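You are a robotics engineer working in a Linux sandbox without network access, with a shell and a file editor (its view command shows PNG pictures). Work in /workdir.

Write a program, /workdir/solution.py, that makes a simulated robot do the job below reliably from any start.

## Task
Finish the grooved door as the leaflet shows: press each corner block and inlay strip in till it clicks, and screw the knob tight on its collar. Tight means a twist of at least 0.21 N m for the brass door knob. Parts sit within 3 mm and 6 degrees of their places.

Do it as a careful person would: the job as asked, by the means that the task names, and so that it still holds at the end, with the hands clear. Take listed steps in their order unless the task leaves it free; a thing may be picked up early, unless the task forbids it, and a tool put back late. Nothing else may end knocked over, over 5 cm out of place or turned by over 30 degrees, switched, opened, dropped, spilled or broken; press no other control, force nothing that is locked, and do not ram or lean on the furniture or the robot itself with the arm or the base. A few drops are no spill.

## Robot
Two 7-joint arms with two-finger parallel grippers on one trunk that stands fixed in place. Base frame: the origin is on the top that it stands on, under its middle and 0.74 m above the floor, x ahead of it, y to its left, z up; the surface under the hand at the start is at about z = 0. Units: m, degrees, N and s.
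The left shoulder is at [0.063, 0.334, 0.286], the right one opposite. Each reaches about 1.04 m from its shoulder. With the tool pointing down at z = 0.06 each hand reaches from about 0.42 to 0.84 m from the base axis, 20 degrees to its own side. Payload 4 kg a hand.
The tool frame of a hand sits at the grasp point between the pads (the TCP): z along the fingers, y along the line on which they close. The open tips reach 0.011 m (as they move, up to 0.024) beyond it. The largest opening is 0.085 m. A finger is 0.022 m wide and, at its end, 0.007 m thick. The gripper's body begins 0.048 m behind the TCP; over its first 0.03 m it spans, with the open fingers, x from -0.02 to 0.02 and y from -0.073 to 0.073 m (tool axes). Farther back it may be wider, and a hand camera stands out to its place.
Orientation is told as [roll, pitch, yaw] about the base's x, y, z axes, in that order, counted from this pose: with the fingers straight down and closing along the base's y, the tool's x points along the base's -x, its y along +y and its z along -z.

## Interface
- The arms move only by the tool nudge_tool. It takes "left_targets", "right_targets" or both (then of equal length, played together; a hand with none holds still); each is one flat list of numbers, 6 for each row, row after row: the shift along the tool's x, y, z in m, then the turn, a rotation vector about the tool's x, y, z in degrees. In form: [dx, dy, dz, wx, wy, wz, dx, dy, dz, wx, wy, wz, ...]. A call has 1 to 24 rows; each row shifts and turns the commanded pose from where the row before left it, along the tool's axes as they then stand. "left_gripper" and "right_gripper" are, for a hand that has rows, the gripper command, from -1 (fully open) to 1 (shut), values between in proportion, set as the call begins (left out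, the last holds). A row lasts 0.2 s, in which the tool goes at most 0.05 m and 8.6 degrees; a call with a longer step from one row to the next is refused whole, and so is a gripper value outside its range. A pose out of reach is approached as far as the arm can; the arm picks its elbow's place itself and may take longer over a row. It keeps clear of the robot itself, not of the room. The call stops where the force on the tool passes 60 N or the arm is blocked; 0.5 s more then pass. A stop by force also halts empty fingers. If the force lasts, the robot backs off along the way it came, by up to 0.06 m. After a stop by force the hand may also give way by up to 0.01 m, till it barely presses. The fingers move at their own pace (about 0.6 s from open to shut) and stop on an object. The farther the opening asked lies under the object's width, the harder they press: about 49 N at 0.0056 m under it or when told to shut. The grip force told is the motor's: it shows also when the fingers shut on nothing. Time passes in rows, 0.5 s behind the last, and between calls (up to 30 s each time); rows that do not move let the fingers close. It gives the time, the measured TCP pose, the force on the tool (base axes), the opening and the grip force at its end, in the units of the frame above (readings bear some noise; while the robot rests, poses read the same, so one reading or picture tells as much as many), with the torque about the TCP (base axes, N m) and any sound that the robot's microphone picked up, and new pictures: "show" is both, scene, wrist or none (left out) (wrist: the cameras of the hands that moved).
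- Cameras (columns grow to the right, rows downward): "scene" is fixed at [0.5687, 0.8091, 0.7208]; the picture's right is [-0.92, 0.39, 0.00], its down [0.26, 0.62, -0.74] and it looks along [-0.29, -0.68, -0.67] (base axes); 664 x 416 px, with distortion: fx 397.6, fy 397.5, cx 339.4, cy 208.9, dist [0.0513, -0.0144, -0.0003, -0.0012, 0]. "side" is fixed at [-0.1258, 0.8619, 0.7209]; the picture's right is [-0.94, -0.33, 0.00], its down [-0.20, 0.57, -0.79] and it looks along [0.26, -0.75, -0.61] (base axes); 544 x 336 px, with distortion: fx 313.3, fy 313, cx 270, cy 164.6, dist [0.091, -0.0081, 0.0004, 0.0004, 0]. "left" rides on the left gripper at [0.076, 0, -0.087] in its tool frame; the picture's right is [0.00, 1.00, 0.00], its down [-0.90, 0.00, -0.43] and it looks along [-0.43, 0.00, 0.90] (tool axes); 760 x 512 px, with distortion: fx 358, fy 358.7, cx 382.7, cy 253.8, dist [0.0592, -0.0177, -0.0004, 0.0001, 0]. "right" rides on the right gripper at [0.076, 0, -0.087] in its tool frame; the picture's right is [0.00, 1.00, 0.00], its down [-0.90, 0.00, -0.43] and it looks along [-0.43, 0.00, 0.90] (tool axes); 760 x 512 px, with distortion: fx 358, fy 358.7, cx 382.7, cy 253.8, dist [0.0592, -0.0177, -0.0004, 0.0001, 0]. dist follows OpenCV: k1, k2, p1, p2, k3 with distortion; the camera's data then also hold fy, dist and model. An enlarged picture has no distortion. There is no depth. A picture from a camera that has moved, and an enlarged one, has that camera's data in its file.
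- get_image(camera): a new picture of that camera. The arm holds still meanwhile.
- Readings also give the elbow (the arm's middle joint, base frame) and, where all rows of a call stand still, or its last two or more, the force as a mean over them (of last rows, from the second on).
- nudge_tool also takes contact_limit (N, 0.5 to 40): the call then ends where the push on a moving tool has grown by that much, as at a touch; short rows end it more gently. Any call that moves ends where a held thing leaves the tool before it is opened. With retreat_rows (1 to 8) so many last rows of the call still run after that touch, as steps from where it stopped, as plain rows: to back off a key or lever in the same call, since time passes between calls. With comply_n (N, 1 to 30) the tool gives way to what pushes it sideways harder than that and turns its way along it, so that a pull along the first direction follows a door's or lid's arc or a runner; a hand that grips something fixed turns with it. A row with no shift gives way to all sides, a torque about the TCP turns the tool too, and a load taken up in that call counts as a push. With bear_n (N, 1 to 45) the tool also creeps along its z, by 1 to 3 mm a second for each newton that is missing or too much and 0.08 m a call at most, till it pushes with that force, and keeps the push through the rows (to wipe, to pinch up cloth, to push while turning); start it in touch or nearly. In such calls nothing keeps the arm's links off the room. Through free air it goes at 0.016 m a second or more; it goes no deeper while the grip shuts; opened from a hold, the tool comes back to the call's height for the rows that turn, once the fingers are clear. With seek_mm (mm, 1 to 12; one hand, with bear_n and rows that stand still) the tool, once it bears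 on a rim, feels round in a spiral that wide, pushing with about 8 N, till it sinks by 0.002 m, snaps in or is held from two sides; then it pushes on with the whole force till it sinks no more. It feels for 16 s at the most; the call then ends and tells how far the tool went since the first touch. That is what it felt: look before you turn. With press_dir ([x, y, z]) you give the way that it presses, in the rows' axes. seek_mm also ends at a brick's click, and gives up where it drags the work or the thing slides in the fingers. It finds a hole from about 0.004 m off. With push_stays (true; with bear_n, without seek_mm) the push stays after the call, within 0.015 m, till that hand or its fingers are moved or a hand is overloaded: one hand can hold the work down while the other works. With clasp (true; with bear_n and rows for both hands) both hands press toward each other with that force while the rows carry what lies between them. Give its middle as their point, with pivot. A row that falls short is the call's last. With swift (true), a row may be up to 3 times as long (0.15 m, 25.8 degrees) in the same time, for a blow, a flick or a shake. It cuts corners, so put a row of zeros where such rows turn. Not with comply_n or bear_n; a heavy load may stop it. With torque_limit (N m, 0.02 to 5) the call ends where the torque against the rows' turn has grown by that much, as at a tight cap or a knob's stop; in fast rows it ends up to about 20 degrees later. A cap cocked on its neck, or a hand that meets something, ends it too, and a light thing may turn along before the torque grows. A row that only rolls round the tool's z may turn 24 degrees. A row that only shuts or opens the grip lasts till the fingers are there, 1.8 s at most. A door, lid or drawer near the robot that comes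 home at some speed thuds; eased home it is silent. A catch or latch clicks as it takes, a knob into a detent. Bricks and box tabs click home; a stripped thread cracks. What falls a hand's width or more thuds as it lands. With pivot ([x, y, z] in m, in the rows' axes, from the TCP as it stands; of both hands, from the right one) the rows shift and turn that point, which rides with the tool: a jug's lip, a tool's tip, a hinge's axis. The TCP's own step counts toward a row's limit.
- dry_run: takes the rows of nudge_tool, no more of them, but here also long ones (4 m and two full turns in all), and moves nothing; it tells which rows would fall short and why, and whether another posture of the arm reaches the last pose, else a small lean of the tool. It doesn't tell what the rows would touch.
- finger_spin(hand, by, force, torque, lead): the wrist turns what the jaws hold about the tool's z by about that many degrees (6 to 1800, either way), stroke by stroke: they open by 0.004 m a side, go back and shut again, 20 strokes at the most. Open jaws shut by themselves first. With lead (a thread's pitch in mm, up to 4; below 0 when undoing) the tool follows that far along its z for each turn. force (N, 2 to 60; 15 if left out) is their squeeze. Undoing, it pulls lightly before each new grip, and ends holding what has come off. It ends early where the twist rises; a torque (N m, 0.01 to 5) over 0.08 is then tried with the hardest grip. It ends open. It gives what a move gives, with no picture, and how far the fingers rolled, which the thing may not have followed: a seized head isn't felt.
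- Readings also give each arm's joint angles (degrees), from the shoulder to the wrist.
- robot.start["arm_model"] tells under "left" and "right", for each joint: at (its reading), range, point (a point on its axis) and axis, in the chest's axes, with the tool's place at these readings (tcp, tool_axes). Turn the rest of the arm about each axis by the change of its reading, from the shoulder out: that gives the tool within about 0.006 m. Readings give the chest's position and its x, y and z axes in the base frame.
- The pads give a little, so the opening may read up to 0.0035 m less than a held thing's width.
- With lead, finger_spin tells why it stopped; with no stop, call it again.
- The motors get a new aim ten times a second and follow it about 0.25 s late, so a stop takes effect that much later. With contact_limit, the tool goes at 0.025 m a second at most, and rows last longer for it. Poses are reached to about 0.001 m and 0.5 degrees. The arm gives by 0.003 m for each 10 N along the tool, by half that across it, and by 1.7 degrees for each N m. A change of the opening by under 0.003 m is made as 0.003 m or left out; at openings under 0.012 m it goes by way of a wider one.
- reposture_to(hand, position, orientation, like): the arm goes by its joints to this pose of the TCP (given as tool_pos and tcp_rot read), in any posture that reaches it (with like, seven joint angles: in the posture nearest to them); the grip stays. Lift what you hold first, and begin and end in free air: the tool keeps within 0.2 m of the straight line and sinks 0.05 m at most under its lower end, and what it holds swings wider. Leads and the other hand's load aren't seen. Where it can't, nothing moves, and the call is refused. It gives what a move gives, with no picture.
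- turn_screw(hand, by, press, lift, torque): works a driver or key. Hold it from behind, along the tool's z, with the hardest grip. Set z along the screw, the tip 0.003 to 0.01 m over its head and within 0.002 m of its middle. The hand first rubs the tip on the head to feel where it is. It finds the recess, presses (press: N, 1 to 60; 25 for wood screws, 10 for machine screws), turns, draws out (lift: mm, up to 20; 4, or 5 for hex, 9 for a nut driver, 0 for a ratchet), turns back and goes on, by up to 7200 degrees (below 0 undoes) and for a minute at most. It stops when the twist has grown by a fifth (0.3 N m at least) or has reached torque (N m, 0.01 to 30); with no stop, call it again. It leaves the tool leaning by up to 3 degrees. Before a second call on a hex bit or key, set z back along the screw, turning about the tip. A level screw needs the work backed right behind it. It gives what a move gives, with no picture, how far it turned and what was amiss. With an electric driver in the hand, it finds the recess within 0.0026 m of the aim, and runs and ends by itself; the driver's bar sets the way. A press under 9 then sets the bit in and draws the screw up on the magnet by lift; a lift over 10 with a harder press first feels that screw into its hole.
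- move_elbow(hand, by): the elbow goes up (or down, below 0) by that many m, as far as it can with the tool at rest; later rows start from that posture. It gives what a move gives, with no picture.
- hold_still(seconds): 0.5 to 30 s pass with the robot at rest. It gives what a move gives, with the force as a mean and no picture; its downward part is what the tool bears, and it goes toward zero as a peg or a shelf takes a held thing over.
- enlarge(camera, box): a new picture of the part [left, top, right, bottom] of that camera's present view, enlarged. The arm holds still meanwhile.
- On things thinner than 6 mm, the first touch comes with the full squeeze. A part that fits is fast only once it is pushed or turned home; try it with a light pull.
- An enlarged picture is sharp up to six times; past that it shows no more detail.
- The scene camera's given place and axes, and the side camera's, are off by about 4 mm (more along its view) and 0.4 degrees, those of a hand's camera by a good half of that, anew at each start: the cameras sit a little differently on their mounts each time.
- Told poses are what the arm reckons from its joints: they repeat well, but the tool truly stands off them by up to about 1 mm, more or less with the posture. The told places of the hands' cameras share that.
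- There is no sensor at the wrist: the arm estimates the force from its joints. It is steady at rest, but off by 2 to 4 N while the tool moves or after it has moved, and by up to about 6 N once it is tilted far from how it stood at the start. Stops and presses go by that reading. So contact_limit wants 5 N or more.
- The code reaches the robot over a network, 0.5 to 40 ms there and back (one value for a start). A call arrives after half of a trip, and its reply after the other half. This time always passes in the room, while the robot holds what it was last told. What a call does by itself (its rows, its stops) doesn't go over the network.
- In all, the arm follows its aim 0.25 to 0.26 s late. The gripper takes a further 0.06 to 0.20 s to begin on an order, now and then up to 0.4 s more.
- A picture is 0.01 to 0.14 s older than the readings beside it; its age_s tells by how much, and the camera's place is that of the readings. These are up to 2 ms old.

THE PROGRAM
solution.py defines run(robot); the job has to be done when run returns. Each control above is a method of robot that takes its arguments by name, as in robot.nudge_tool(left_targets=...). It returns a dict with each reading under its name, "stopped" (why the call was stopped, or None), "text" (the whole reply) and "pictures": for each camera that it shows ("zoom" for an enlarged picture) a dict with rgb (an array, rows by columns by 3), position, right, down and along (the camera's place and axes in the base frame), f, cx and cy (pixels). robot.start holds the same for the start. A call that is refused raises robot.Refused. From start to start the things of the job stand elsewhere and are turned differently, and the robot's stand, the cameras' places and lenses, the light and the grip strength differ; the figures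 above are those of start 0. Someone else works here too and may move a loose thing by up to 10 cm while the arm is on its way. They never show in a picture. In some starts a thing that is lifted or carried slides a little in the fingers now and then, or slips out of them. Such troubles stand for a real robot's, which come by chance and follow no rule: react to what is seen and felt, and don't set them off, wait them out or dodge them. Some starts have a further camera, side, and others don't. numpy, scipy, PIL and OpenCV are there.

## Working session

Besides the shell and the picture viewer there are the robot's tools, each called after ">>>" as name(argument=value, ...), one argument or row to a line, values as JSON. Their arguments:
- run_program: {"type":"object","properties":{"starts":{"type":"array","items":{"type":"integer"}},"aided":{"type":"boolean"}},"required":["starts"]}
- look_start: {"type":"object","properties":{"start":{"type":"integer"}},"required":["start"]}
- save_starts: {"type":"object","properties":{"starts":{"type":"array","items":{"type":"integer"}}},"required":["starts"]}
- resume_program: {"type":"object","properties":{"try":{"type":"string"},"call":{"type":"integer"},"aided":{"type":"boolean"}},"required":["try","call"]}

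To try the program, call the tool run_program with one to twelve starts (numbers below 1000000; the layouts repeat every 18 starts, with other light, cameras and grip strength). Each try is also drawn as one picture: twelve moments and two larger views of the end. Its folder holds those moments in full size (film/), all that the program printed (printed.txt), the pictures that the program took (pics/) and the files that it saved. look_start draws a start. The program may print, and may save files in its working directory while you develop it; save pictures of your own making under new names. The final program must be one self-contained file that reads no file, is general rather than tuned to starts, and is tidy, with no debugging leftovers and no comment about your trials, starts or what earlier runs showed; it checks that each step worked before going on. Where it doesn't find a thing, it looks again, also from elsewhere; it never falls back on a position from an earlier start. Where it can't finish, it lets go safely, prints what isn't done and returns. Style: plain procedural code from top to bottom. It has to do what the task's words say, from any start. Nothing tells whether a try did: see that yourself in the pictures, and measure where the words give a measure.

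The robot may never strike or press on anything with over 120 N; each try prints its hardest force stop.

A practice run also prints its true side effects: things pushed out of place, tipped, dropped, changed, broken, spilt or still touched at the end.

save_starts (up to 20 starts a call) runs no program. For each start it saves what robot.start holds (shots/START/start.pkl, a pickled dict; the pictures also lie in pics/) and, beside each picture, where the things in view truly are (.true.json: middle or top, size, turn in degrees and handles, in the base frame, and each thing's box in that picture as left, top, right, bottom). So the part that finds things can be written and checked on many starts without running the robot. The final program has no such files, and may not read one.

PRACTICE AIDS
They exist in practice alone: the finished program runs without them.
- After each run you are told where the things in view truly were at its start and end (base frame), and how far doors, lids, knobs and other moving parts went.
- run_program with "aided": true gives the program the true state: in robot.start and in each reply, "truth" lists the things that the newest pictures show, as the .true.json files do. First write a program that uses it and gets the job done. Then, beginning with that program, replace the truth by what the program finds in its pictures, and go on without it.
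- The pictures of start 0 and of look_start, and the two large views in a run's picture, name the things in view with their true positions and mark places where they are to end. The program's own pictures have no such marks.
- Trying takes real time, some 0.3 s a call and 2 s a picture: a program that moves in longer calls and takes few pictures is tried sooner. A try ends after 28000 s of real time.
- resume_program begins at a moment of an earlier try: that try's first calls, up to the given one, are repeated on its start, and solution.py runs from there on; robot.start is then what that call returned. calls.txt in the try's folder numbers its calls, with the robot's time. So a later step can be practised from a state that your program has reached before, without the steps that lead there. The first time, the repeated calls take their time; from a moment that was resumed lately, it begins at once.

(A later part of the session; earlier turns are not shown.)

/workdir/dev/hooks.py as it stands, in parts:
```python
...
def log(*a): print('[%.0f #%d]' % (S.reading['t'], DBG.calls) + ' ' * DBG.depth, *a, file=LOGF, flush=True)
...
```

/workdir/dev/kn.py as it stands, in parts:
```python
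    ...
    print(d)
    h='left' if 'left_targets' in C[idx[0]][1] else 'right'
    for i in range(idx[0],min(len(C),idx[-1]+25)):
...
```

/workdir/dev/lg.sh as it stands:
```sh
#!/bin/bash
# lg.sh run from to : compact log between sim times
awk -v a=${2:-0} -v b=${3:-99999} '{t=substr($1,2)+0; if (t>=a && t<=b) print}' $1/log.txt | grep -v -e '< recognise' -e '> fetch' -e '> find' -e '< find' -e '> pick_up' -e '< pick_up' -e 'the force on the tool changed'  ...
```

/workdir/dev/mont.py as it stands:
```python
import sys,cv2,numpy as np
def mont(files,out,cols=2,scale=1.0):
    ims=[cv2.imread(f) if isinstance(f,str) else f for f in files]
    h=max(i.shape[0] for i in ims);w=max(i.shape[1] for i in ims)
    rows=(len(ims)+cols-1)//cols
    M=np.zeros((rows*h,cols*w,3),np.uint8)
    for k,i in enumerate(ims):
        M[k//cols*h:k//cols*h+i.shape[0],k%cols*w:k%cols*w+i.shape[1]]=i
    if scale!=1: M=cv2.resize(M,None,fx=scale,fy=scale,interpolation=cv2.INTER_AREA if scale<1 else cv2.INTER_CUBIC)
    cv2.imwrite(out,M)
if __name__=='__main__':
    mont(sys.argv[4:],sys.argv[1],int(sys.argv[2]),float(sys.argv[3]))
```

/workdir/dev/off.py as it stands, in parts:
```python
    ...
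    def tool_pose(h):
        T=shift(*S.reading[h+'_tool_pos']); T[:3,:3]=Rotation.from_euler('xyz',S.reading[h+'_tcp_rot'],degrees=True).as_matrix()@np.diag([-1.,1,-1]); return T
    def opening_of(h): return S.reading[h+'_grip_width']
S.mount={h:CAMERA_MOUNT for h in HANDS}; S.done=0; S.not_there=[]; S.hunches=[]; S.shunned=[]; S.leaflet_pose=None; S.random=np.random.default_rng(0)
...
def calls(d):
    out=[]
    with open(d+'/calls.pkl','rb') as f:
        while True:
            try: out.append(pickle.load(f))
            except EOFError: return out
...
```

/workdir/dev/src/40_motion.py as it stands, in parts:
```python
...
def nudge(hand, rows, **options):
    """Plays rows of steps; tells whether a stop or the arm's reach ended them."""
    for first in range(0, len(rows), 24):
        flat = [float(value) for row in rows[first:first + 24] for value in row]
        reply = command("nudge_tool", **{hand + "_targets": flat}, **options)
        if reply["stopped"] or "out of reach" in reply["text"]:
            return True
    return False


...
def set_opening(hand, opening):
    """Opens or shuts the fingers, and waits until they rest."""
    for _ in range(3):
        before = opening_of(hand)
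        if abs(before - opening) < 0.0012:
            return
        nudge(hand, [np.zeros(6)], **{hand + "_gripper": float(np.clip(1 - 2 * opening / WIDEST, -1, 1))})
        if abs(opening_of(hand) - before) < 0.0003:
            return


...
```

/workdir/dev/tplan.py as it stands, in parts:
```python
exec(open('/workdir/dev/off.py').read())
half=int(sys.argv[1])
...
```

```bash
cd /workdir; for s in 79 86; do echo == $s; t=$(grep "did not get to its place" runs/018_start$s/log.txt | head -1 | sed 's/^\[\([0-9]*\).*/\1/'); W=210 dev/lg.sh runs/018_start$s $((t-70)) $((t+45)) | grep -v take_posture; done
```

```text
== 79
[469 #324] < examine -> False {long strip P([ 154.3 -253.9 12. ]|[ 0. 0. 90.]) } v72 
[479 #328] < examine -> True {long strip P([295.4 170.1 6.2]|[-90.6 -0.2 170.7]) } v73 
[479 #328] < plan_grasp -> {hand=right joints=[ 69. 44. 0. 87. -0. 48. -78.] cost=6.6590 gap=0.0677 load={long strip grip=P([42.4 -8. 19.9]|[ 90. 0. 180.])} opening=0.0300}
[496 #335] < feel_towards -> 0.0004 P([252.2 169.3 26.9]|[-179.1 0.9 -9. ]) F[-0.1, -0.8, 1.7] w0.0296 
[498 #337] < close_on -> None P([252.2 169.4 26.8]|[-179.1 0.8 -9. ]) F[0.2, -0.9, 1.6] w0.016 
[500 #340] < see_load -> P([296.6 170.7 63. ]|[-90.6 -0.7 170.9]) grip change [-1.14 -0.76 -0.06 0.2 -0.08 0.04] share 0.83 n 54 v75 
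[500 #340] < plan_handover -> {giving={hand=right joints=[ 84. 16. 0. 133. 105. 33. -49.] cost=0.3458 gap=0.0740} taking={hand=left joints=[ -2. 16. 0. 104. -24. 94. -123.] cost=0.8623 gap=0.0267} load={long st
[500 #340] > hand_over
[512 #345] < see_load -> P([248. 136.9 199.9]|[-40.4 0.3 -48.9]) grip change [ 3.05 0.57 1.19 -0.37 -0.05 0.45] share 0.76 n 61 v76 
[512 #347] < see_load -> P([248.4 136.8 200.2]|[-40.3 0. -48.6]) grip change [ 0.42 -0.07 0.42 0.15 -0.46 -0. ] share 0.74 n 53 v77 
[514 #348] < feel_towards -> 0.0010 P([249. 166.5 224.9]|[-139.9 -0.2 131.2]) F[-0.9, 1.6, -0.3] w0.0276 
[516 #350] < close_on -> None P([249.7 166.7 225.1]|[-140. -0.2 131.3]) F[-0.7, 2.0, -0.3] w0.012 
[519 #353] < see_load -> P([247.9 136.6 199.7]|[-40.1 0.3 -48.9]) grip change [-0.54 -0.59 -0.94 0.1 0.34 -0.05] share 0.78 n 47 v78 
[530 #357] > insert
[530 #358] < see_load -> P([ 299.5 -251.3 87.5]|[ 0.4 1.8 -89.9]) grip change [-0.33 0.1 -0.87 0.37 1.85 -0.02] share 0.80 n 49 v79 
[530 #358] < see_door -> P([ 229.7 -250.5 0. ]|[ 0.1 0.1 -0.1]) share 0.74 n 294 v79 
[530 #358] < aim -> P([ 297.8 -228.3 44.8]|[-179.6 1.8 90. ]) to go [ 1.82 -1.6 76.18 0.5 -1.74 0.2 ] 
[534 #362] X move_exactly TROUBLE the left hand did not get to its place
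[534 #362] > back_off
[536 #364] > fit_part long strip P([68. 0. 12.]|[ 0. 0. 90.])
[536 #365] < see_load -> P([ 285.3 -248.6 54.5]|[ -1. 1.1 -90.9]) grip change [-0.82 0. 5.83 0.27 -0.2 -0.04] share 0.82 n 45 v80 
[536 #365] < plan_handover -> {giving={hand=left joints=[ 36. 35. 0. 98. -6. 70. -98.] cost=0.1768 gap=0.0573} taking={hand=right joints=[ 18. 9. 0. 130. -53. 48. -101.] cost=0.8675 gap=0.0258} load={long strip
[536 #365] > hand_over
[548 #370] < see_load -> P([305.4 80.4 105.5]|[ -23.3 -0.4 -115.3]) grip change [ 0.2 -1.01 -0.83 -0.37 -0.5 0.39] share 0.67 n 93 v81 
[549 #372] < see_load -> P([305.3 79.9 105.9]|[ -23.6 -0.5 -115.3]) grip change [ 0.35 -0.03 0.38 -0.27 -0.11 -0.03] share 0.73 n 97 v82 
[551 #373] < feel_towards -> 0.0007 P([283.6 0.7 138.3]|[ 153.7 26.9 -127.8]) F[0.7, 0.4, 3.0] w0.028 
[552 #375] < close_on -> None P([283.5 0.6 138.3]|[ 153.7 26.9 -127.8]) F[0.8, 0.6, 3.0] w0.012 
[556 #378] < see_load -> P([306. 80.6 104.8]|[ -23.2 -0.4 -115.4]) grip change [-0.94 0.44 -0.5 0.28 0.16 0.04] share 0.86 n 98 v83 
[570 #381] > insert
[570 #382] < see_load -> P([ 295.5 -249.5 84.8]|[ 0.6 -0.5 89.5]) grip change [ 0.1 0.02 -0.31 0.23 -0.23 0.02] share 0.72 n 98 v84 
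[570 #383] < see_door -> P([ 229.9 -249.7 0.6]|[ 0. -0.1 0. ]) share 0.86 n 457 v85 
[570 #383] < aim -> P([ 297.7 -167.7 48.1]|[179.7 29.9 90.1]) to go [35.96 1.72 63.25 -0.79 -0.45 -0.09] 
[573 #387] < see_load -> P([ 297.6 -249.7 30.4]|[-0. 2.5 89.7]) grip change [ 0.1 0.27 4.08 0.01 2.7 -0.2 ] share 0.83 n 98 v86 
[573 #388] < see_door -> P([ 231. -249.9 0.8]|[-0.3 -0.4 0.6]) share 0.77 n 267 v87 
[573 #388] < aim -> P([ 297.6 -168.6 48.1]|[179.3 27.5 90.7]) to go [ 6.3 -0.33 12.45 -0.77 2.28 -0.63] 
[576 #393] < see_load -> P([ 298.8 -249.3 28.9]|[-0.4 1.5 90.7]) grip change [-0.32 -0.48 2.09 -0.12 1.5 0.35] share 0.82 n 98 v88 
[576 #394] < see_door -> P([ 230.1 -249.9 -0.4]|[ 0.1 -0.1 0.2]) share 0.79 n 263 v89 
[576 #394] < aim -> P([ 297.7 -170. 47.1]|[179.8 25.6 90.1]) to go [ 5.51 0.06 13.83 0.53 1.65 0.33] 
[579 #399] < see_load -> P([ 297.9 -250.4 28.7]|[-0.2 2.3 90.1]) grip change [-0.49 -0.19 3.46 -0.05 2.5 0.13] share 0.85 n 95 v90 
[579 #400] < see_door -> P([ 229.9 -249.7 -0.1]|[ 0.2 -0. 0.1]) share 0.76 n 268 v91 
[579 #400] < aim -> P([ 297.7 -170.9 47.4]|[179.9 23.1 90. ]) to go [ 5.1 0.02 12.35 0.14 2.5 -0.09] 
== 86
[760 #451] < feel_towards -> 0.0047 P([470.9 476. 31.1]|[-178.5 -0.2 -12.4]) F[-0.2, 0.3, -0.8] w0.0121 
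[766 #456] < examine -> True {long strip P([514.7 466.6 -0.1]|[ 0.4 -0. 167.9]) } v112 
[766 #456] < plan_grasp -> {hand=left joints=[-16. 40. 0. 95. -0. 46. 28.] cost=1.9416 gap=0.0735 load={long strip grip=P([-21.2 0. 32. ]|[180. 0. 180.])} opening=0.0260}
[774 #462] < feel_towards -> 0.0009 P([535.1 462.3 31.4]|[179.8 -0.5 -12. ]) F[0.1, 0.4, -1.0] w0.0255 
[776 #464] < close_on -> None P([534.9 462.2 31.6]|[179.6 -0.8 -12. ]) F[0.2, 0.1, -1.5] w0.0121 
[778 #467] < see_load -> P([513.8 466.4 58.8]|[ 0. -0.9 168.2]) grip change [-0.21 0.44 1.43 -0.67 -1.59 0.27] share 0.74 n 45 v114 
[784 #470] > insert
[784 #471] < see_load -> P([397.5 50.6 87.7]|[-0.3 -0.3 90.2]) grip change [ 0.11 -0.1 0.88 -0.29 -0.4 0.02] share 0.82 n 45 v115 
[784 #471] < see_door -> P([329.7 50. -0. ]|[0.1 0.1 0.3]) share 0.77 n 286 v115 
[784 #471] < aim -> P([398.1 29.7 41.7]|[179.3 -1.9 -89.9]) to go [-2.09 -0.9 75.66 -0.4 0.19 -0.09] 
[787 #476] < see_load -> P([398.1 52.2 28.2]|[-0. -7.4 90.3]) grip change [ 1.41 -0.11 2.26 -0.09 -7.56 -0.01] share 0.86 n 43 v116 
[787 #476] < see_door -> P([329.7 50.2 0.1]|[ 0. -0. 0.4]) share 0.80 n 104 v116 
[787 #476] < aim -> P([398. 32.5 42.3]|[179.3 -9.5 -89.8]) to go [-2.66 0.27 13.45 -0. 7.4 -0.01] 
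[790 #481] < see_load -> P([397.5 50.7 30.1]|[-0.1 -8.4 90.2]) grip change [ 0.79 0. 4.1 -0.27 -8.45 -0.08] share 0.84 n 41 v117 
[790 #481] < see_door -> P([329.7 50.1 0.3]|[0.1 0.1 0.2]) share 0.75 n 144 v117 
[790 #481] < aim -> P([398.2 35.4 40.7]|[178.9 -17.9 -89.8]) to go [-6.1 -0.49 14.66 -0.18 8.32 0.02] 
[794 #486] < see_load -> P([397.8 52.3 26.8]|[-0.1 -5.7 90.2]) grip change [ 1.45 -0.19 1.03 -0.14 -6.04 -0.25] share 0.83 n 41 v118 
[794 #486] < see_door -> P([329.8 50. 0. ]|[0.1 0.1 0.2]) share 0.80 n 215 v118 
[794 #486] < aim -> P([398.2 36.9 41. ]|[178.7 -23.9 -89.4]) to go [-4.98 -0.36 12.57 -0.22 5.64 -0.05] 
[798 #491] < feel_towards -> 0.0132 P([397.7 36.8 53. ]|[178.8 -24. -89.4]) F[-0.6, 0.1, -1.6] w0.0121 
[815 #492] ! nudge_tool: ['the left tool went since the first touch: [0.0008, 0.0015, -0.0015]']
[815 #492] nudge {'bear_n': 10, 'seek_mm': 3} P([398.8 38.5 51.9]|[179.5 -24.5 -90.2]) F[2.2, 2.4, 4.5] w0.0121 T [-0.25, 0.04, 0.21]
[816 #494] < see_load -> P([395. 46.7 62.9]|[-0.4 -6.6 89.1]) grip change [-4.64 -0.03 3.58 -0.38 -7.02 0.19] share 0.70 n 43 v119 
[816 #494] < see_door -> P([329.7 49.7 0.1]|[0.1 0.2 0.1]) share 0.79 n 282 v119 
[816 #494] < aim -> P([398.3 44.2 38.3]|[178.2 -31. -89.5]) to go [-26.29 -3.91 43.09 -0.08 6.49 -1.09] 
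[820 #499] < see_load -> P([398.4 50.3 30.2]|[ 0.3 -9.5 89.7]) grip change [-0.68 -0.19 5.02 0.21 -9.48 -0.43] share 0.95 n 41 v120 
[820 #499] < see_door -> P([329.8 49.6 0.1]|[0.1 0.2 0. ]) share 0.77 n 282 v120 
[820 #499] < aim -> P([398.1 48.3 33.7]|[178.2 -40.4 -89.1]) to go [-11.68 0.12 13.86 0.17 9.44 -0.02] 
[823 #504] < see_load -> P([398.2 44.8 29.7]|[-0.6 1.7 90.7]) grip change [-4.32 -0.39 2.93 -0.9 1.49 0.54] share 0.70 n 45 v121 
[823 #504] < see_door -> P([329.7 49.5 -0.1]|[0.1 0.2 0.1]) share 0.86 n 268 v121 
[823 #504] < aim -> P([397.9 52.1 30.8]|[177.2 -38.9 -88.9]) to go [-14.83 -0.21 10.86 -1.01 -1.78 -0.11] 
[826 #508] X move_exactly TROUBLE the left hand did not get to its place
[826 #508] > back_off
[829 #510] > fit_part long strip P([68. 0. 12.]|[ 0. 0. 90.])
[829 #511] < see_load -> P([392.3 69.2 54.2]|[ 1.3 -12.2 88.9]) grip change [10.8 -0.03 -0.64 -1.07 -9.81 -0.68] share 0.93 n 50 v122 
[829 #511] < plan_handover -> {giving={hand=left joints=[ 38. 34. 0. 127. -110. 42. 135.] cost=0.5374 gap=0.0747} taking={hand=right joints=[ 7. 16. 0. 102. -14. 77. -82.] cost=0.4306 gap=0.0290} load={long str
[829 #511] > hand_over
[845 #518] < see_load -> P([ 309.9 -117.7 122. ]|[ 14.6 1.3 102.7]) grip change [0.73 0.2 0.28 0.81 1.15 0.01] share 0.72 n 67 v123 
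[846 #520] < see_load -> P([ 308.8 -116.6 119.1]|[ 15. 1.5 102.7]) grip change [ 1.49 0.04 -3. 0.48 0.21 -0.01] share 0.75 n 71 v124 
[848 #521] < feel_towards -> 0.0011 P([ 334.1 -192.7 154.8]|[164.8 12.7 -81.3]) F[-0.2, 0.0, 0.4] w0.0279 
[850 #523] < close_on -> None P([ 334.4 -192.6 154.6]|[164.8 12.7 -81.4]) F[1.1, 0.4, 0.5] w0.0121 
[853 #526] < see_load -> P([ 308.9 -117.7 120.5]|[ 15.2 1.3 102.5]) grip change [-1.1 0.81 2. 0.14 -0.31 -0.12] share 0.85 n 64 v125 
[863 #530] > insert
[863 #531] < see_load -> P([397.8 50.4 87.6]|[ 0.2 -0.3 90. ]) grip change [ 0.11 0.03 0.11 0.07 -0.11 0.01] share 0.89 n 64 v126 
[863 #532] < see_door -> P([329.4 52. 0.4]|[ 0.1 -0.1 0.1]) share 0.82 n 372 v127 
[863 #532] < aim -> P([397.3 -27.4 45.4]|[-179.5 14.4 -89.8]) to go [17.07 0.8 72.9 0.3 0.15 -0.17] 
[866 #536] < see_load -> P([397.7 52.6 30.8]|[-0.3 -3.8 90.1]) grip change [ 0.68 -0.08 4.6 -0.17 -3.76 -0.04] share 0.87 n 62 v128 
[866 #537] < see_door -> P([329.1 51.8 0.3]|[ 0.1 -0. -0. ]) share 0.88 n 197 v129 
[866 #537] < aim -> P([397. -26.5 45.8]|[-179.7 10.7 -90. ]) to go [ 2.22 0.67 13.18 -0.27 3.7 0.17] 
[869 #542] < see_load -> P([397.7 53. 34.1]|[-0.1 -5.4 90.1]) grip change [ 0.6 0. 7.37 -0.2 -5.06 0.03] share 0.89 n 58 v130 
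[869 #543] < see_door -> P([329.3 51.9 0.3]|[ 0.1 -0.1 0.1]) share 0.85 n 200 v131 
[869 #543] < aim -> P([397.3 -24.2 45.4]|[-179.8 5.6 -89.9]) to go [ 1.07 0.47 14.6 -0.04 5.28 0.02] 
```

```bash
cd /workdir; W=190 dev/lg.sh runs/018_start82 130 1030 | grep -v "take_posture\|see_door\|plan_laying\|plan_grasp\|plan_handover\|> back_off" | cut -c1-150 | awk '/> insert/{p=1} /> fit_part/{p=0} p||/CHAOS|TROUBLE|heard|fit_part|examine/' | head -150
```

```text
[138 #86] ! nudge_tool: ['heard: thud']
[138 #86] CHAOS drop block [ 0.2468 -0.0313 0.138 ]
[139 #87] X move_through TROUBLE chaos
[141 #88] > fit_part block P([ -68. -120. 12.]|[0. 0. 0.])
[155 #95] < examine -> True {knob P([ 376.1 -276.4 0.1]|[ 0.4 0.3 49.5]) } v28 (cpu 3.4)
[160 #97] < examine -> True {block P([ 515.9 -264.1 0.1]|[ 0.4 0.3 15.3]) } v29 (cpu 1.8)
[177 #112] > insert
[177 #113] < see_load -> P([262.2 31.3 86. ]|[ 0.1 -0.2 89.9]) grip change [ 0.03 0.06 -0.12 -0.12 -0.13 -0.01] share 0.93 n 104 v32 
[177 #114] < aim -> P([261.2 30.1 42.6]|[179.9 0.9 0.1]) to go [ 0.2 1.08 74.19 -0.09 -0.06 -0.15] 
[181 #119] < see_load -> P([261.2 30.8 22.1]|[-0. 0. 89.9]) grip change [-0.04 -0.22 0.26 -0.09 0.19 0.06] share 0.92 n 104 v34 
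[181 #120] < aim -> P([261.1 30.1 42.6]|[-179.9 0.9 0.1]) to go [ 0.4 0.65 10.01 0.14 -0.19 -0.09] 
[186 #125] < feel_towards -> 0.0031 P([261.1 30.6 43.8]|[180. 0.9 0.3]) F[0.3, -4.4, 6.3] w0.0239 
[188 #127] > press_home
[192 #130] < feel_towards -> 0.0044 P([261.1 30.1 53.1]|[179.8 -0.1 0.4]) F[0.3, 0.0, 0.5] w0.0 
[194 #131] ! nudge_tool: ['heard: snap']
[194 #131] nudge {'bear_n': 25} P([261.2 29.7 51.7]|[180. -0.1 0.3]) F[-2.5, -5.5, 24.7] w0.0 T [-0.09, 0.12, 0.0]
[196 #133] > fit_part block P([ 68. 120. 12.]|[0. 0. 0.])
[202 #136] < examine -> True {block P([649.9 -98.2 0.1]|[ 0.1 0. 23.7]) } v36 (cpu 2.3)
[215 #147] X move_through TROUBLE the right hand was stopped on its way
[216 #148] > fit_part block P([ 68. 120. 12.]|[0. 0. 0.])
[226 #155] < examine -> False {block P([429.3 -31. 12. ]|[0. 0. 0.]) } v40 (cpu 5.5)
[288 #181] < examine -> True {block P([206.8 -81.7 16.1]|[-179.9 -0.2 18.1]) } v50 (cpu 1.9)
[314 #196] CHAOS drop block [ 0.1851 -0.1325 0.0922]
[315 #197] X move_through TROUBLE chaos
[316 #198] > fit_part block P([ 68. 120. 12.]|[0. 0. 0.])
[325 #205] < examine -> True {block P([211.8 -73.3 16.2]|[-179.5 -0.4 44.1]) } v55 (cpu 1.8)
[355 #220] X move_through TROUBLE the right hand was stopped on its way
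[356 #221] > fit_part block P([ 68. 120. 12.]|[0. 0. 0.])
[372 #229] < examine -> True {block P([679.2 -69.9 16.1]|[179.9 -0.2 76.4]) } v59 (cpu 2.4)
[403 #249] < examine -> True {block P([ 534.1 -228.2 12.1]|[90.2 -0.3 40.7]) } v62 (cpu 3.2)
[431 #268] < examine -> True {block P([ 493. -291.1 12. ]|[ 90.1 -0.3 -149.9]) } v65 (cpu 3.0)
[458 #283] > insert
[458 #284] < see_load -> P([396.7 270.9 87. ]|[ -0.3 0. -179.7]) grip change [ 0.01 -0.05 0.03 -0.26 0.06 0.01] share 0.82 n 103 v68 
[458 #285] < aim -> P([398.1 252.8 41.4]|[-179.6 45. -89.8]) to go [52.89 -1.17 52.77 0.34 0.03 0.17] 
[461 #290] < see_load -> P([397.8 270.9 21.4]|[ -0.1 -0.1 -179.6]) grip change [-0. -0.15 -0.04 0.12 -0.11 0.05] share 0.81 n 103 v70 
[461 #291] < aim -> P([397.7 252.4 41.1]|[-179.7 45. -89.9]) to go [ 7. 0.1 6.4 0.31 -0.1 0.19] 
[466 #296] < feel_towards -> 0.0034 P([397.8 252.2 42.7]|[-179.8 45.1 -90. ]) F[2.0, -1.7, 4.4] w0.0239 
[469 #298] > press_home
[475 #301] < feel_towards -> 0.0043 P([397.8 270.3 53. ]|[180. 0.2 -60.1]) F[0.9, -0.5, -0.5] w0.0 
[477 #302] nudge {'bear_n': 25} P([398.5 270.6 52.7]|[-179.9 0.2 -60.1]) F[-5.2, -12.8, 25.5] w0.0 T [0.0, 0.28, -0.04]
[478 #303] ! nudge_tool: ['heard: snap']
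[478 #303] nudge {'bear_n': 35} P([398.6 270.9 51.6]|[-179.9 0.2 -60.2]) F[-8.5, -17.1, 35.1] w0.0 T [-0.16, 0.23, -0.03]
[480 #305] > fit_part block P([-68. 120. 12.]|[0. 0. 0.])
[495 #310] < examine -> False {block P([233.4 -29.4 12. ]|[0. 0. 0.]) } v73 (cpu 14.2)
[555 #333] < examine -> True {block P([207.2 -82. 16.2]|[-179.6 0.3 45. ]) } v83 (cpu 2.1)
[607 #359] < examine -> True {block P([ 104.4 -159.2 12. ]|[90.2 0.2 84.1]) } v86 (cpu 3.0)
[642 #378] < examine -> True {block P([ 438. -311.5 -0. ]|[ -0.1 -0.2 -47.5]) } v89 (cpu 2.0)
[658 #393] ! nudge_tool: ['heard: thud']
[658 #393] CHAOS drop block [0.3698 0.1594 0.1474]
[659 #394] X move_through TROUBLE chaos
[661 #395] > fit_part block P([-68. 120. 12.]|[0. 0. 0.])
[686 #404] < examine -> True {block P([394.4 124.1 19.6]|[30.5 0. 93.1]) } v95 (cpu 9.5)
[711 #419] > insert
[711 #420] < see_load -> P([260.6 271. 87.8]|[ -0.3 -0.1 -180. ]) grip change [-0.02 -0.03 -0.05 -0.2 0.09 0.06] share 0.93 n 102 v98 
[711 #421] < aim -> P([261.9 264.9 47.3]|[-179.6 -13.3 90.1]) to go [-18.97 1.65 73.4 -0.06 -0.55 -0.01] 
[715 #426] < see_load -> P([261.7 269.9 22.4]|[ -0.3 0. 179.7]) grip change [-0.02 -0.17 0.24 -0.26 0.06 -0.01] share 0.93 n 102 v100 
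[715 #427] < aim -> P([261.8 264.7 46.9]|[-179.5 -13.2 90.2]) to go [-2.44 0. 10.33 0.25 -0.41 -0.42] 
[720 #432] < feel_towards -> 0.0038 P([262.1 265.5 48.8]|[-179.5 -13.4 90.3]) F[1.9, -4.2, 4.5] w0.0239 
[722 #434] > press_home
[729 #437] < feel_towards -> 0.0041 P([261.7 270.4 52.8]|[179.9 -0.1 89.9]) F[0.7, -3.2, 4.7] w0.0 
[730 #438] ! nudge_tool: ['heard: snap']
[730 #438] nudge {'bear_n': 25} P([261.5 270.1 51.8]|[179.9 -0.1 89.8]) F[-2.1, -12.5, 25.0] w0.0 T [-0.11, 0.17, 0.12]
[733 #440] > fit_part long strip P([68. 0. 12.]|[ 0. 0. 90.])
[739 #443] < examine -> True {long strip P([328.7 382.4 5.9]|[90. -0.1 1.4]) } v102 
[779 #472] ! nudge_tool: ['heard: thud']
[779 #472] CHAOS drop long strip [0.4066 0.1642 0.1304]
[780 #473] X move_through TROUBLE chaos
[781 #474] > fit_part long strip P([68. 0. 12.]|[ 0. 0. 90.])
[795 #482] < examine -> True {long strip P([422.6 138.3 24.2]|[-90.1 0.1 94.5]) } v110 
[843 #514] > insert
[843 #515] < see_load -> P([397.5 150.7 88.7]|[ 0.7 -0.1 -89.8]) grip change [ 0.13 0.19 1.84 0.82 -0.36 -0.03] share 0.79 n 49 v116 
[843 #515] < aim -> P([397.7 170.1 42. ]|[-179.4 -0.8 89.8]) to go [-1.92 0.21 76.81 0.74 0.12 0.28] 
[845 #518] < see_load -> P([397.6 150. 25.6]|[ 0.9 0.4 -90.2]) grip change [-0.1 0.24 -0.15 0.88 0.47 -0.02] share 0.85 n 49 v117 
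[845 #518] < aim -> P([398.1 170.4 42.2]|[-178.5 -0.2 89.9]) to go [-0.04 0.47 13.69 1.05 -0.46 -0.15] 
[850 #523] < feel_towards -> 0.0050 P([398.1 170.5 46. ]|[-178.5 -0.3 89.8]) F[1.7, -3.8, 7.3] w0.012 
[867 #524] ! nudge_tool: ['the right tool went since the first touch: [-0.0006, -0.0017, -0.0008]']
[867 #524] nudge {'bear_n': 10, 'seek_mm': 3} P([397.7 169.1 45.3]|[-179.9 -1.2 89.5]) F[-0.5, 2.4, 4.8] w0.012 T [0.46, -0.09, 0.16]
[870 #527] > press_home
[876 #530] < feel_towards -> 0.0046 P([397. 150.4 53.3]|[180. -0.2 89.6]) F[1.2, -1.6, -0.7] w0.0 
[877 #531] nudge {'bear_n': 25} P([397.3 150.9 52.9]|[180. -0.2 89.6]) F[-5.7, -9.8, 26.3] w0.0 T [0.0, 0.2, 0.08]
[879 #532] ! nudge_tool: ['heard: snap']
[879 #532] nudge {'bear_n': 35} P([397. 150.8 51.9]|[180. -0.1 89.6]) F[-7.1, -12.8, 34.8] w0.0 T [-0.1, 0.29, 0.01]
[881 #534] > fit_part long strip P([-68. 0. 12.]|[ 0. 0. 90.])
[889 #538] < examine -> False {long strip P([255. 151.8 12. ]|[ 0. 0. 90.]) } v118 
[892 #540] < examine -> True {long strip P([240.3 420.7 17.9]|[ 89.2 0.2 173.7]) } v119 
[899 #544] X pick_up TROUBLE the long strip is no longer where it was
[900 #545] > fit_part long strip P([-68. 0. 12.]|[ 0. 0. 90.])
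[909 #550] < examine -> True {long strip P([241.1 429.1 6.6]|[ 0.1 0.1 173.6]) } v122 
[920 #560] X move_through TROUBLE the left hand was stopped on its way
[922 #562] > fit_part long strip P([-68. 0. 12.]|[ 0. 0. 90.])
[931 #569] < examine -> True {long strip P([241.2 428.3 6.2]|[ -0.2 -0.1 173.2]) } v126 
[946 #582] X move_through TROUBLE the left hand was stopped on its way
[947 #583] > fit_part long strip P([-68. 0. 12.]|[ 0. 0. 90.])
[961 #592] < examine -> True {long strip P([246.9 428.8 9.3]|[ -2.6 1. 173.3]) } v131 (cpu 1.4)
[979 #606] > insert
[979 #607] < see_load -> P([261.6 150. 87.3]|[-0.1 -0.4 90.1]) grip change [ 0.04 -0.07 0.65 -0.29 -0.26 0.03] share 0.80 n 71 v134 
[979 #607] < aim -> P([261.4 122.8 46.1]|[-179.7 15. -90. ]) to go [19.4 0.74 72.23 -0.25 0.34 0.22] 
[982 #612] < see_load -> P([261.5 149.9 25.5]|[ 0.5 -0. 89.8]) grip change [ 0. 0.15 -0.03 0.54 -0.01 0.02] share 0.85 n 71 v135 
[982 #612] < aim -> P([261.4 122.8 45.7]|[-179.1 14.9 -90. ]) to go [ 3.25 0.14 13.24 0.38 0.02 -0.07] 
[988 #617] < feel_towards -> 0.0036 P([261.1 122.6 48. ]|[-179.1 15.1 -90. ]) F[-2.5, 0.2, 2.0] w0.012 
[990 #619] > press_home
[995 #622] < feel_towards -> 0.0047 P([260.9 150.6 53.3]|[-179.9 0. -90.2]) F[-2.4, -0.5, 0.9] w0.0 
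[997 #623] ! nudge_tool: ['heard: snap']
[997 #623] nudge {'bear_n': 25} P([261. 150.6 51.9]|[-179.8 0. -90.1]) F[-5.0, 2.1, 25.9] w0.0 T [0.26, -0.28, 0.09]
[999 #625] > fit_part short strip P([ 0. -120. 12.]|[0. 0. 0.])
[1003 #628] < examine -> True {short strip P([462.3 14.2 6.1]|[90.5 0.4 80.4]) } v136 
```

```bash
cd /workdir; cat > dev/slips.py <<'EOF'
exec(open('/workdir/dev/off.py').read())
import re
for d in sorted(sum((glob.glob('runs/%s_start*'%p) for p in sys.argv[1:]),[]),key=lambda d:(int(d.split('start')[1])%18,d)):
    C=calls(d); lg=open(d+'/log.txt').read().split('\n')
    for i,(n,k,r) in enumerate(C):
        if 'left the tool' not in r.get('text',''): continue
        h='left' if 'left_targets' in k else 'right'
        j=max(x for x in range(i) if C[x][1].get(h+'_gripper')==1)
        kind=[l for l in lg if '> fit_part' in l and int(l[1:].split()[0])<=r['t']][-1].split('fit_part ')[1].split(' P(')[0]
        pg=[l for l in lg if '< plan_grasp' in l and int(l[1:].split()[0])<=r['t']][-1]
        g=re.search(r'grip=P\((.*?)\)',pg); row=re.search(r'row (\d+)',r['text']).group(1)
        print('%2d'%(int(d.split('start')[1])%18),d[5:],'t%d'%r['t'],kind,'| call+%d row %s/%d dt %.1f'%(i-j,row,len(k[h+'_targets'])//6,r['t']-C[j][2]['t']),'dz %.0f'%(1e3*(r[h+'_tool_pos'][2]-C[j][2][h+'_tool_pos'][2])),'xy',np.round(r[h+'_tool_pos'][:2],2),'w',r[h+'_grip_width'],'thud' if 'thud' in r['text'] else '',re.sub(' +',' ',g.group(1)) if g else '')
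EOF
python3 dev/slips.py 012 016 017 018
```

```text
 0 016_start36 t341 long strip | call+2 row 2/2 dt 2.6 dz 58 xy [0.3  0.26] w 0.0  [-21.2 -0. 32. ]|[180. 0. 0.]
 0 017_start54 t712 long strip | call+1 row 3/3 dt 1.3 dz 13 xy [0.26 0.26] w 0.0  [-21.2 0. 32. ]|[-180. 0. -180.]
 1 017_start55 t498 block | call+4 row 3/3 dt 6.0 dz 44 xy [ 0.13 -0.11] w 0.0  [ 4.1 0. 24.2]|[-135. 0. 90.]
 1 017_start55 t556 block | call+4 row 3/3 dt 6.0 dz 44 xy [ 0.13 -0.13] w 0.0  [ 4.1 0. 24.2]|[-135. 0. 90.]
 1 017_start55 t682 block | call+2 row 2/2 dt 2.2 dz 57 xy [ 0.15 -0.13] w 0.0  [ 4.1 0. 24.2]|[-135. -0. 90.]
 1 017_start55 t840 block | call+2 row 2/2 dt 2.4 dz 57 xy [ 0.18 -0.24] w 0.0  [ 4.1 -0. 18.6]|[-45. 0. 90.]
 1 017_start55 t2443 block | call+2 row 2/2 dt 2.3 dz 56 xy [ 0.23 -0.25] w 0.0  [ 4.1 0. 24.2]|[-135. 0. 90.]
 1 017_start55 t2837 block | call+2 row 2/2 dt 2.4 dz 58 xy [ 0.27 -0.25] w 0.0  [ 4.1 -0. 24.2]|[-135. 0. 90.]
 2 017_start56 t355 long strip | call+4 row 4/12 dt 3.6 dz 100 xy [0.45 0.37] w 0.0  [-42.4 -0. 32. ]|[180. 0. 0.]
 2 017_start56 t1118 short strip | call+6 row 13/17 dt 11.9 dz 118 xy [ 0.34 -0.05] w 0.0 thud [21.8 -8. 19.9]|[ 90. 0. -180.]Traceback (most recent call last):
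  File "/workdir/dev/slips.py", line 11, in <module>
    g=re.search(r'grip=P\((.*?)\)',pg); row=re.search(r'row (\d+)',r['text']).group(1)
                                            ^^^^^^^^^^^^^^^^^^^^^^^^^^^^^^^^^^^^^^^
AttributeError: 'NoneType' object has no attribute 'group'
```

```bash
cd /workdir; sed -i "s/row=re.search(r'row (\\\\d+)',r\['text'\]).group(1)/row=(re.findall(r'row (\\\\d+)',r['text'])+['?'])[0]/; s/len(k\[h+'_targets'\])/len(k.get(h+'_targets',[]))/; s/h='left' if 'left_targets' in k else 'right'/h=k.get('hand','left' if 'left_targets' in k else 'right')/" dev/slips.py; python3 dev/slips.py 012 016 017 018 | cut -c1-170
```

```text
 0 016_start36 t341 long strip | call+2 row 2/2 dt 2.6 dz 58 xy [0.3  0.26] w 0.0  [-21.2 -0. 32. ]|[180. 0. 0.]
 0 017_start54 t712 long strip | call+1 row 3/3 dt 1.3 dz 13 xy [0.26 0.26] w 0.0  [-21.2 0. 32. ]|[-180. 0. -180.]
 1 017_start55 t498 block | call+4 row 3/3 dt 6.0 dz 44 xy [ 0.13 -0.11] w 0.0  [ 4.1 0. 24.2]|[-135. 0. 90.]
 1 017_start55 t556 block | call+4 row 3/3 dt 6.0 dz 44 xy [ 0.13 -0.13] w 0.0  [ 4.1 0. 24.2]|[-135. 0. 90.]
 1 017_start55 t682 block | call+2 row 2/2 dt 2.2 dz 57 xy [ 0.15 -0.13] w 0.0  [ 4.1 0. 24.2]|[-135. -0. 90.]
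 1 017_start55 t840 block | call+2 row 2/2 dt 2.4 dz 57 xy [ 0.18 -0.24] w 0.0  [ 4.1 -0. 18.6]|[-45. 0. 90.]
 1 017_start55 t2443 block | call+2 row 2/2 dt 2.3 dz 56 xy [ 0.23 -0.25] w 0.0  [ 4.1 0. 24.2]|[-135. 0. 90.]
 1 017_start55 t2837 block | call+2 row 2/2 dt 2.4 dz 58 xy [ 0.27 -0.25] w 0.0  [ 4.1 -0. 24.2]|[-135. 0. 90.]
 2 017_start56 t355 long strip | call+4 row 4/12 dt 3.6 dz 100 xy [0.45 0.37] w 0.0  [-42.4 -0. 32. ]|[180. 0. 0.]
 2 017_start56 t1118 short strip | call+6 row 13/17 dt 11.9 dz 118 xy [ 0.34 -0.05] w 0.0 thud [21.8 -8. 19.9]|[ 90. 0. -180.]
 2 018_start74 t212 block | call+6 row ?/0 dt 7.9 dz 89 xy [ 0.35 -0.02] w 0.0  [ 5. 0. 36.3]|[180. 30. 0.]
 3 012_start57 t271 block | call+4 row 6/21 dt 3.9 dz 84 xy [ 0.41 -0.32] w 0.0  [ 2.6 -0. 34.3]|[165. -0. -90.]
 3 018_start75 t182 block | call+4 row 21/24 dt 11.6 dz 57 xy [ 0.12 -0.53] w 0.0  [ 4.1 0. 18.6]|[ 0. 45. -180.]
 4 012_start40 t560 short strip | call+5 row 7/22 dt 5.5 dz 96 xy [ 0.44 -0.27] w 0.0  [43.5 8. 19.9]|[90. -0. 0.]
 4 016_start40 t124 block | call+2 row 2/2 dt 2.2 dz 57 xy [ 0.16 -0.29] w 0.0  [ 2.6 -0. 34.3]|[180. 15. 0.]
 4 016_start40 t1309 block | call+4 row 2/2 dt 3.3 dz 44 xy [ 0.14 -0.01] w 0.0  [ 9.7 0. 14.5]|[-75. 0. 90.]
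 4 016_start40 t1400 block | call+4 row 16/16 dt 6.4 dz 87 xy [0.4  0.17] w 0.0  [-0. 0. 31.6]|[180. 0. 0.]
 4 016_start40 t2539 block | call+4 row 1/1 dt 2.8 dz 55 xy [ 0.14 -0.01] w 0.0  [ 9.7 0. 14.5]|[-75. 0. 90.]
 5 016_start41 t246 long strip | call+4 row 1/13 dt 2.8 dz 59 xy [0.33 0.44] w 0.0  [-21.2 -0. 32. ]|[180. 0. 0.]
 5 018_start77 t159 block | call+2 row 2/2 dt 2.3 dz 56 xy [ 0.49 -0.03] w 0.0  [ 0. -0. 31.6]|[180. 0. 180.]
 5 018_start77 t249 block | call+4 row 5/23 dt 8.4 dz 101 xy [ 0.35 -0.24] w 0.0 thud [ 4.1 -0. 18.6]|[ 45. -0. -90.]
 5 018_start77 t355 block | call+4 row 10/10 dt 5.0 dz 87 xy [0.26 0.03] w 0.0  [ 0. 0. 31.6]|[180. 0. 0.]
 5 018_start77 t386 block | call+2 row 2/2 dt 2.5 dz 57 xy [0.26 0.03] w 0.0  [ 0. -0. 31.6]|[180. 0. -90.]
 6 016_start42 t574 collar | call+4 row 5/7 dt 3.7 dz 79 xy [ 0.31 -0.1 ] w 0.0  [ 0. -0. 24.8]|[180. 0. 0.]
 7 012_start43 t303 long strip | call+2 row 2/2 dt 2.3 dz 57 xy [0.25 0.17] w 0.0  [42.4 -8. 19.9]|[ 90. 0. 180.]
 7 012_start43 t629 collar | call+4 row 5/7 dt 3.7 dz 79 xy [ 0.25 -0.49] w 0.0  [ 7. 0. 25.7]|[174.1 13.8 -23.2]
 9 017_start63 t457 block | call+4 row 10/11 dt 4.4 dz 73 xy [0.4 0.2] w 0.0  [ 0. 0. 31.6]|[180. 0. -90.]
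 9 017_start63 t994 block | call+2 row 2/2 dt 2.1 dz 57 xy [0.15 0.17] w 0.0  [ 4.1 -0. 24.2]|[-135. 0. 90.]
10 017_start64 t91 block | call+2 row 2/2 dt 2.2 dz 57 xy [ 0.65 -0.1 ] w 0.0  [ 2.6 -0. 34.3]|[165. 0. -90.]
10 017_start64 t772 block | call+5 row 1/2 dt 6.0 dz 38 xy [ 0.25 -0.4 ] w 0.0  [ 4.1 0. 24.2]|[-135. 0. 90.]
10 017_start64 t1509 block | call+2 row 2/2 dt 2.4 dz 56 xy [ 0.25 -0.4 ] w 0.0  [ 4.1 0. 24.2]|[-135. 0. 90.]
10 017_start64 t1512 block | call+4 row 1/10 dt 5.0 dz 65 xy [ 0.26 -0.39] w 0.0  [ 4.1 0. 24.2]|[-135. 0. 90.]
10 018_start82 t214 block | call+2 row 2/2 dt 2.4 dz 58 xy [ 0.65 -0.1 ] w 0.0  [ 2.6 -0. 34.3]|[165. -0. -90.]
10 018_start82 t354 block | call+2 row 2/2 dt 2.0 dz 57 xy [ 0.22 -0.09] w 0.0  [ 4.1 0. 18.6]|[-45. 0. 90.]
10 018_start82 t919 long strip | call+1 row 4/4 dt 1.4 dz 12 xy [0.27 0.43] w 0.0  [-17.9 -0. 40.1]|[180. -15. 180.]
10 018_start82 t945 long strip | call+2 row 2/2 dt 2.1 dz 57 xy [0.27 0.43] w 0.0  [-17.9 0. 40.1]|[-180. -15. -180.]
11 016_start47 t403 long strip | call+15 row 1/1 dt 20.7 dz -29 xy [0.29 0.4 ] w 0.0  [-17.9 0. 40.1]|[180. 15. 0.]
12 016_start48 t188 block | call+7 row 3/3 dt 8.5 dz 24 xy [0.26 0.27] w 0.0  [ 0. 0. 31.6]|[180. 0. 0.]
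12 016_start48 t369 block | call+2 row 2/2 dt 2.2 dz 57 xy [ 0.17 -0.01] w 0.0  [ 9.7 0. 14.5]|[-75. 0. 90.]
14 016_start50 t142 block | call+4 row 4/8 dt 3.2 dz 67 xy [ 0.16 -0.06] w 0.0  [-5. -0. 36.3]|[150. -0. 90.]
14 016_start50 t244 block | call+4 row 4/10 dt 4.5 dz 102 xy [0.25 0.08] w 0.0  [ 4.1 0. 24.2]|[-135. 0. 90.]
14 016_start50 t606 block | call+2 row 2/2 dt 2.2 dz 57 xy [ 0.14 -0.01] w 0.0  [ 9.7 0. 14.5]|[-75. 0. 90.]
14 016_start50 t948 block | call+2 row 2/2 dt 2.1 dz 58 xy [ 0.14 -0.01] w 0.0  [ 9.7 0. 14.5]|[-75. 0. 90.]
14 016_start50 t2056 block | call+2 row 2/2 dt 2.1 dz 57 xy [ 0.14 -0.01] w 0.0  [ 9.7 -0. 14.5]|[-75. 0. 90.]
15 017_start51 t1348 block | call+4 row 6/6 dt 5.8 dz 45 xy [ 0.29 -0.32] w 0.0  [ 4.1 0. 24.2]|[-135. 0. 90.]
15 017_start51 t1421 block | call+2 row 2/2 dt 2.5 dz 57 xy [ 0.25 -0.28] w 0.0  [ 4.1 -0. 24.2]|[-135. 0. 90.]
16 017_start52 t1213 block | call+4 row 3/3 dt 5.1 dz 44 xy [ 0.3 -0.3] w 0.0  [ 4.1 0. 24.2]|[-135. 0. 90.]
16 017_start52 t1256 block | call+4 row 19/24 dt 6.8 dz 86 xy [0.26 0.08] w 0.0  [ 5. 0. 36.3]|[-150. 0. 90.]
16 017_start52 t1509 short strip | call+2 row 2/2 dt 2.4 dz 58 xy [ 0.42 -0.12] w 0.0  [37.5 -8. 19.9]|[-90. 0. 0.]
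17 017_start53 t269 block | call+2 row 2/2 dt 2.1 dz 58 xy [ 0.43 -0.25] w 0.0  [ 4.1 -0. 24.2]|[-135. 0. 90.]
17 017_start53 t774 block | call+4 row ?/0 dt 6.0 dz 74 xy [0.12 0.11] w 0.0  [ 4.1 -0. 24.2]|[-135. 0. 90.]
17 017_start53 t849 block | call+8 row ?/0 dt 26.3 dz 139 xy [ 0.17 -0.13] w 0.0 thud [ 4.1 -0. 18.6]|[ 0. 45. -180.]
17 017_start53 t881 block | call+2 row 1/2 dt 1.6 dz 18 xy [ 0.2  -0.09] w 0.0  [ 4.1 0. 18.6]|[ 0. 45. 180.]
17 017_start53 t1130 block | call+4 row 5/5 dt 5.8 dz 44 xy [0.15 0.07] w 0.0 thud [ 4.1 0. 24.2]|[-135. 0. 90.]
17 017_start53 t1985 block | call+4 row 3/3 dt 5.4 dz 44 xy [0.1  0.19] w 0.0  [ 4.1 0. 24.2]|[-135. 0. 90.]
17 017_start53 t2492 block | call+4 row 2/2 dt 5.4 dz 44 xy [0.1  0.14] w 0.0  [ 4.1 0. 24.2]|[-135. 0. 90.]
17 017_start53 t2800 block | call+2 row 2/2 dt 2.3 dz 57 xy [0.15 0.17] w 0.0  [ 4.1 0. 24.2]|[-135. 0. 90.]
17 018_start71 t257 block | call+4 row 17/19 dt 14.2 dz 76 xy [ 0.04 -0.14] w 0.0  [ 4.1 0. 18.6]|[ -0. 45. 180.]
17 018_start71 t531 block | call+7 row ?/0 dt 12.4 dz 88 xy [0.26 0.26] w 0.0  [ 5. 0. 36.3]|[180. 30. 0.]
17 018_start71 t571 block | call+4 row 5/24 dt 10.1 dz 60 xy [0.28 0.29] w 0.0  [ 4.1 0. 18.6]|[ 0. 45. -180.]
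```

```bash
cd /workdir; cp solution.py /tmp/sol_chaos018.py; printf 'def run(robot):\n    robot.hold_still(seconds=1)\n' > solution.py; sed -n '86,88p;146,149p;220,222p;559,562p' runs/018_start82/calls.txt | cut -c1-200
```

```text
86 138.0 s nudge_tool
87 139.1 s nudge_tool
88 140.6 s hold_still
146 213.5 s nudge_tool
147 214.6 s nudge_tool
148 216.1 s hold_still
149 219.0 s nudge_tool
220 354.8 s nudge_tool
221 356.4 s hold_still
222 358.9 s nudge_tool
559 918.5 s nudge_tool
560 919.9 s nudge_tool
561 921.4 s hold_still
562 922.5 s nudge_tool
```

>>> resume_program(
  try="runs/018_start82",
  call=190,
  aided=true,
)

```text
start 82: the program ran to its end; ended at 308 s after 1 calls; force stops 0; side effects: inlay block is still touched; picture: runs/019_start82/film.png
truly, at the start (base frame, m): knob collar middle [0.186, 0.02, 0.004], turned 178.0 degrees; corner block middle [0.516, -0.265, 0.008], turned 105.0 degrees; corner block middle [0.061, -0.142, 0.008], turned -45.0 degrees; corner block middle [0.65, -0.099, 0.008], turned -66.0 degrees; corner block middle [0.565, -0.124, 0.008], turned 101.0 degrees; long inlay strip middle [0.241, 0.429, 0.014], turned -6.0 degrees; long inlay strip middle [0.329, 0.375, 0.006], turned 2.0 degrees; short inlay strip middle [0.198, -0.296, 0.006], turned 133.0 degrees; short inlay strip middle [0.471, 0.013, 0.006], turned 170.0 degrees; brass inlay strip middle [0.354, 0.617, 0.006], turned 19.0 degrees; brass door knob middle [0.377, -0.277, 0.015], turned 79.0 degrees; short strip board middle [0.348, -0.143, 0.006], turned -90.0 degrees; leaflet middle [0.615, 0.156, 0.133], turned -90.0 degrees; grooved laminate door middle [0.33, 0.15, 0.018], turned -90.0 degrees; long strip board middle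 [0.246, 0.474, 0.006], turned -96.0 degrees
truly, at the end (base frame, m): knob collar middle [0.186, 0.02, 0.004], turned 178.0 degrees; corner block middle [0.262, 0.03, 0.02], turned -180.0 degrees; corner block middle [0.207, -0.082, 0.008], turned 18.0 degrees; corner block middle [0.679, -0.07, 0.008], turned -14.0 degrees; corner block middle [0.398, 0.03, 0.02], turned 180.0 degrees; long inlay strip middle [0.241, 0.429, 0.014], turned -6.0 degrees; long inlay strip middle [0.329, 0.375, 0.006], turned 2.0 degrees; short inlay strip middle [0.198, -0.296, 0.006], turned 133.0 degrees; short inlay strip middle [0.471, 0.013, 0.006], turned 170.0 degrees; brass inlay strip middle [0.354, 0.617, 0.006], turned 19.0 degrees; brass door knob middle [0.377, -0.277, 0.015], turned 79.0 degrees; short strip board middle [0.348, -0.143, 0.006], turned -90.0 degrees; long strip board middle [0.246, 0.474, 0.006], turned -96.0 degrees; grooved laminate door middle [0.33, 0.15, 0.018], turned -90.0 degrees
```

>>> resume_program(
  try="runs/018_start82",
  call=226,
  aided=true,
)

```text
start 82: the program ran to its end; ended at 363 s after 1 calls; force stops 0; side effects: none; picture: runs/020_start82/film.png
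truly, at the start (base frame, m): knob collar middle [0.186, 0.02, 0.004], turned 178.0 degrees; corner block middle [0.516, -0.265, 0.008], turned 105.0 degrees; corner block middle [0.061, -0.142, 0.008], turned -45.0 degrees; corner block middle [0.65, -0.099, 0.008], turned -66.0 degrees; corner block middle [0.565, -0.124, 0.008], turned 101.0 degrees; long inlay strip middle [0.241, 0.429, 0.014], turned -6.0 degrees; long inlay strip middle [0.329, 0.375, 0.006], turned 2.0 degrees; short inlay strip middle [0.198, -0.296, 0.006], turned 133.0 degrees; short inlay strip middle [0.471, 0.013, 0.006], turned 170.0 degrees; brass inlay strip middle [0.354, 0.617, 0.006], turned 19.0 degrees; brass door knob middle [0.377, -0.277, 0.015], turned 79.0 degrees; short strip board middle [0.348, -0.143, 0.006], turned -90.0 degrees; leaflet middle [0.615, 0.156, 0.133], turned -90.0 degrees; grooved laminate door middle [0.33, 0.15, 0.018], turned -90.0 degrees; long strip board middle [0.246, 0.474, 0.006], turned -96.0 degrees
truly, at the end (base frame, m): knob collar middle [0.186, 0.02, 0.004], turned 178.0 degrees; corner block middle [0.262, 0.03, 0.02], turned -180.0 degrees; corner block middle [0.203, -0.168, 0.008], turned -145.0 degrees; corner block middle [0.679, -0.07, 0.008], turned -14.0 degrees; corner block middle [0.398, 0.03, 0.02], turned 180.0 degrees; long inlay strip middle [0.241, 0.429, 0.014], turned -6.0 degrees; long inlay strip middle [0.329, 0.375, 0.006], turned 2.0 degrees; short inlay strip middle [0.198, -0.296, 0.006], turned 133.0 degrees; short inlay strip middle [0.471, 0.013, 0.006], turned 170.0 degrees; brass inlay strip middle [0.354, 0.617, 0.006], turned 19.0 degrees; brass door knob middle [0.377, -0.277, 0.015], turned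 79.0 degrees; long strip board middle [0.246, 0.474, 0.006], turned -96.0 degrees; short strip board middle [0.35, -0.143, 0.006], turned -90.0 degrees; grooved laminate door middle [0.33, 0.15, 0.018], turned -90.0 degrees
```

>>> resume_program(
  try="runs/018_start82",
  call=545,
  aided=true,
)

```text
start 82: the program ran to its end; ended at 893 s after 1 calls; force stops 0; side effects: inlay block was dropped, not set down; inlay long was dropped, not set down; picture: runs/021_start82/film.png
truly, at the start (base frame, m): knob collar middle [0.186, 0.02, 0.004], turned 178.0 degrees; corner block middle [0.516, -0.265, 0.008], turned 105.0 degrees; corner block middle [0.061, -0.142, 0.008], turned -45.0 degrees; corner block middle [0.65, -0.099, 0.008], turned -66.0 degrees; corner block middle [0.565, -0.124, 0.008], turned 101.0 degrees; long inlay strip middle [0.241, 0.429, 0.014], turned -6.0 degrees; long inlay strip middle [0.329, 0.375, 0.006], turned 2.0 degrees; short inlay strip middle [0.198, -0.296, 0.006], turned 133.0 degrees; short inlay strip middle [0.471, 0.013, 0.006], turned 170.0 degrees; brass inlay strip middle [0.354, 0.617, 0.006], turned 19.0 degrees; brass door knob middle [0.377, -0.277, 0.015], turned 79.0 degrees; short strip board middle [0.348, -0.143, 0.006], turned -90.0 degrees; leaflet middle [0.615, 0.156, 0.133], turned -90.0 degrees; grooved laminate door middle [0.33, 0.15, 0.018], turned -90.0 degrees; long strip board middle [0.246, 0.474, 0.006], turned -96.0 degrees
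truly, at the end (base frame, m): knob collar middle [0.195, 0.021, 0.004], turned 178.0 degrees; corner block middle [0.262, 0.03, 0.02], turned -180.0 degrees; corner block middle [0.202, -0.17, 0.008], turned -145.0 degrees; corner block middle [0.398, 0.27, 0.02], turned 180.0 degrees; corner block middle [0.398, 0.03, 0.02], turned 180.0 degrees; long inlay strip middle [0.241, 0.429, 0.014], turned -6.0 degrees; long inlay strip middle [0.139, -0.092, 0.006], turned 99.0 degrees; short inlay strip middle [0.198, -0.296, 0.006], turned 133.0 degrees; short inlay strip middle [0.471, 0.013, 0.006], turned 170.0 degrees; brass inlay strip middle [0.354, 0.617, 0.006], turned 19.0 degrees; brass door knob middle [0.377, -0.277, 0.015], turned 79.0 degrees; long strip board middle [0.246, 0.474, 0.006], turned -96.0 degrees; grooved laminate door middle [0.33, 0.15, 0.018], turned -90.0 degrees; short strip board middle [0.349, -0.145, 0.006], turned -89.0 degrees; leaflet middle [0.615, 0.156, 0.133], turned -90.0 degrees
```

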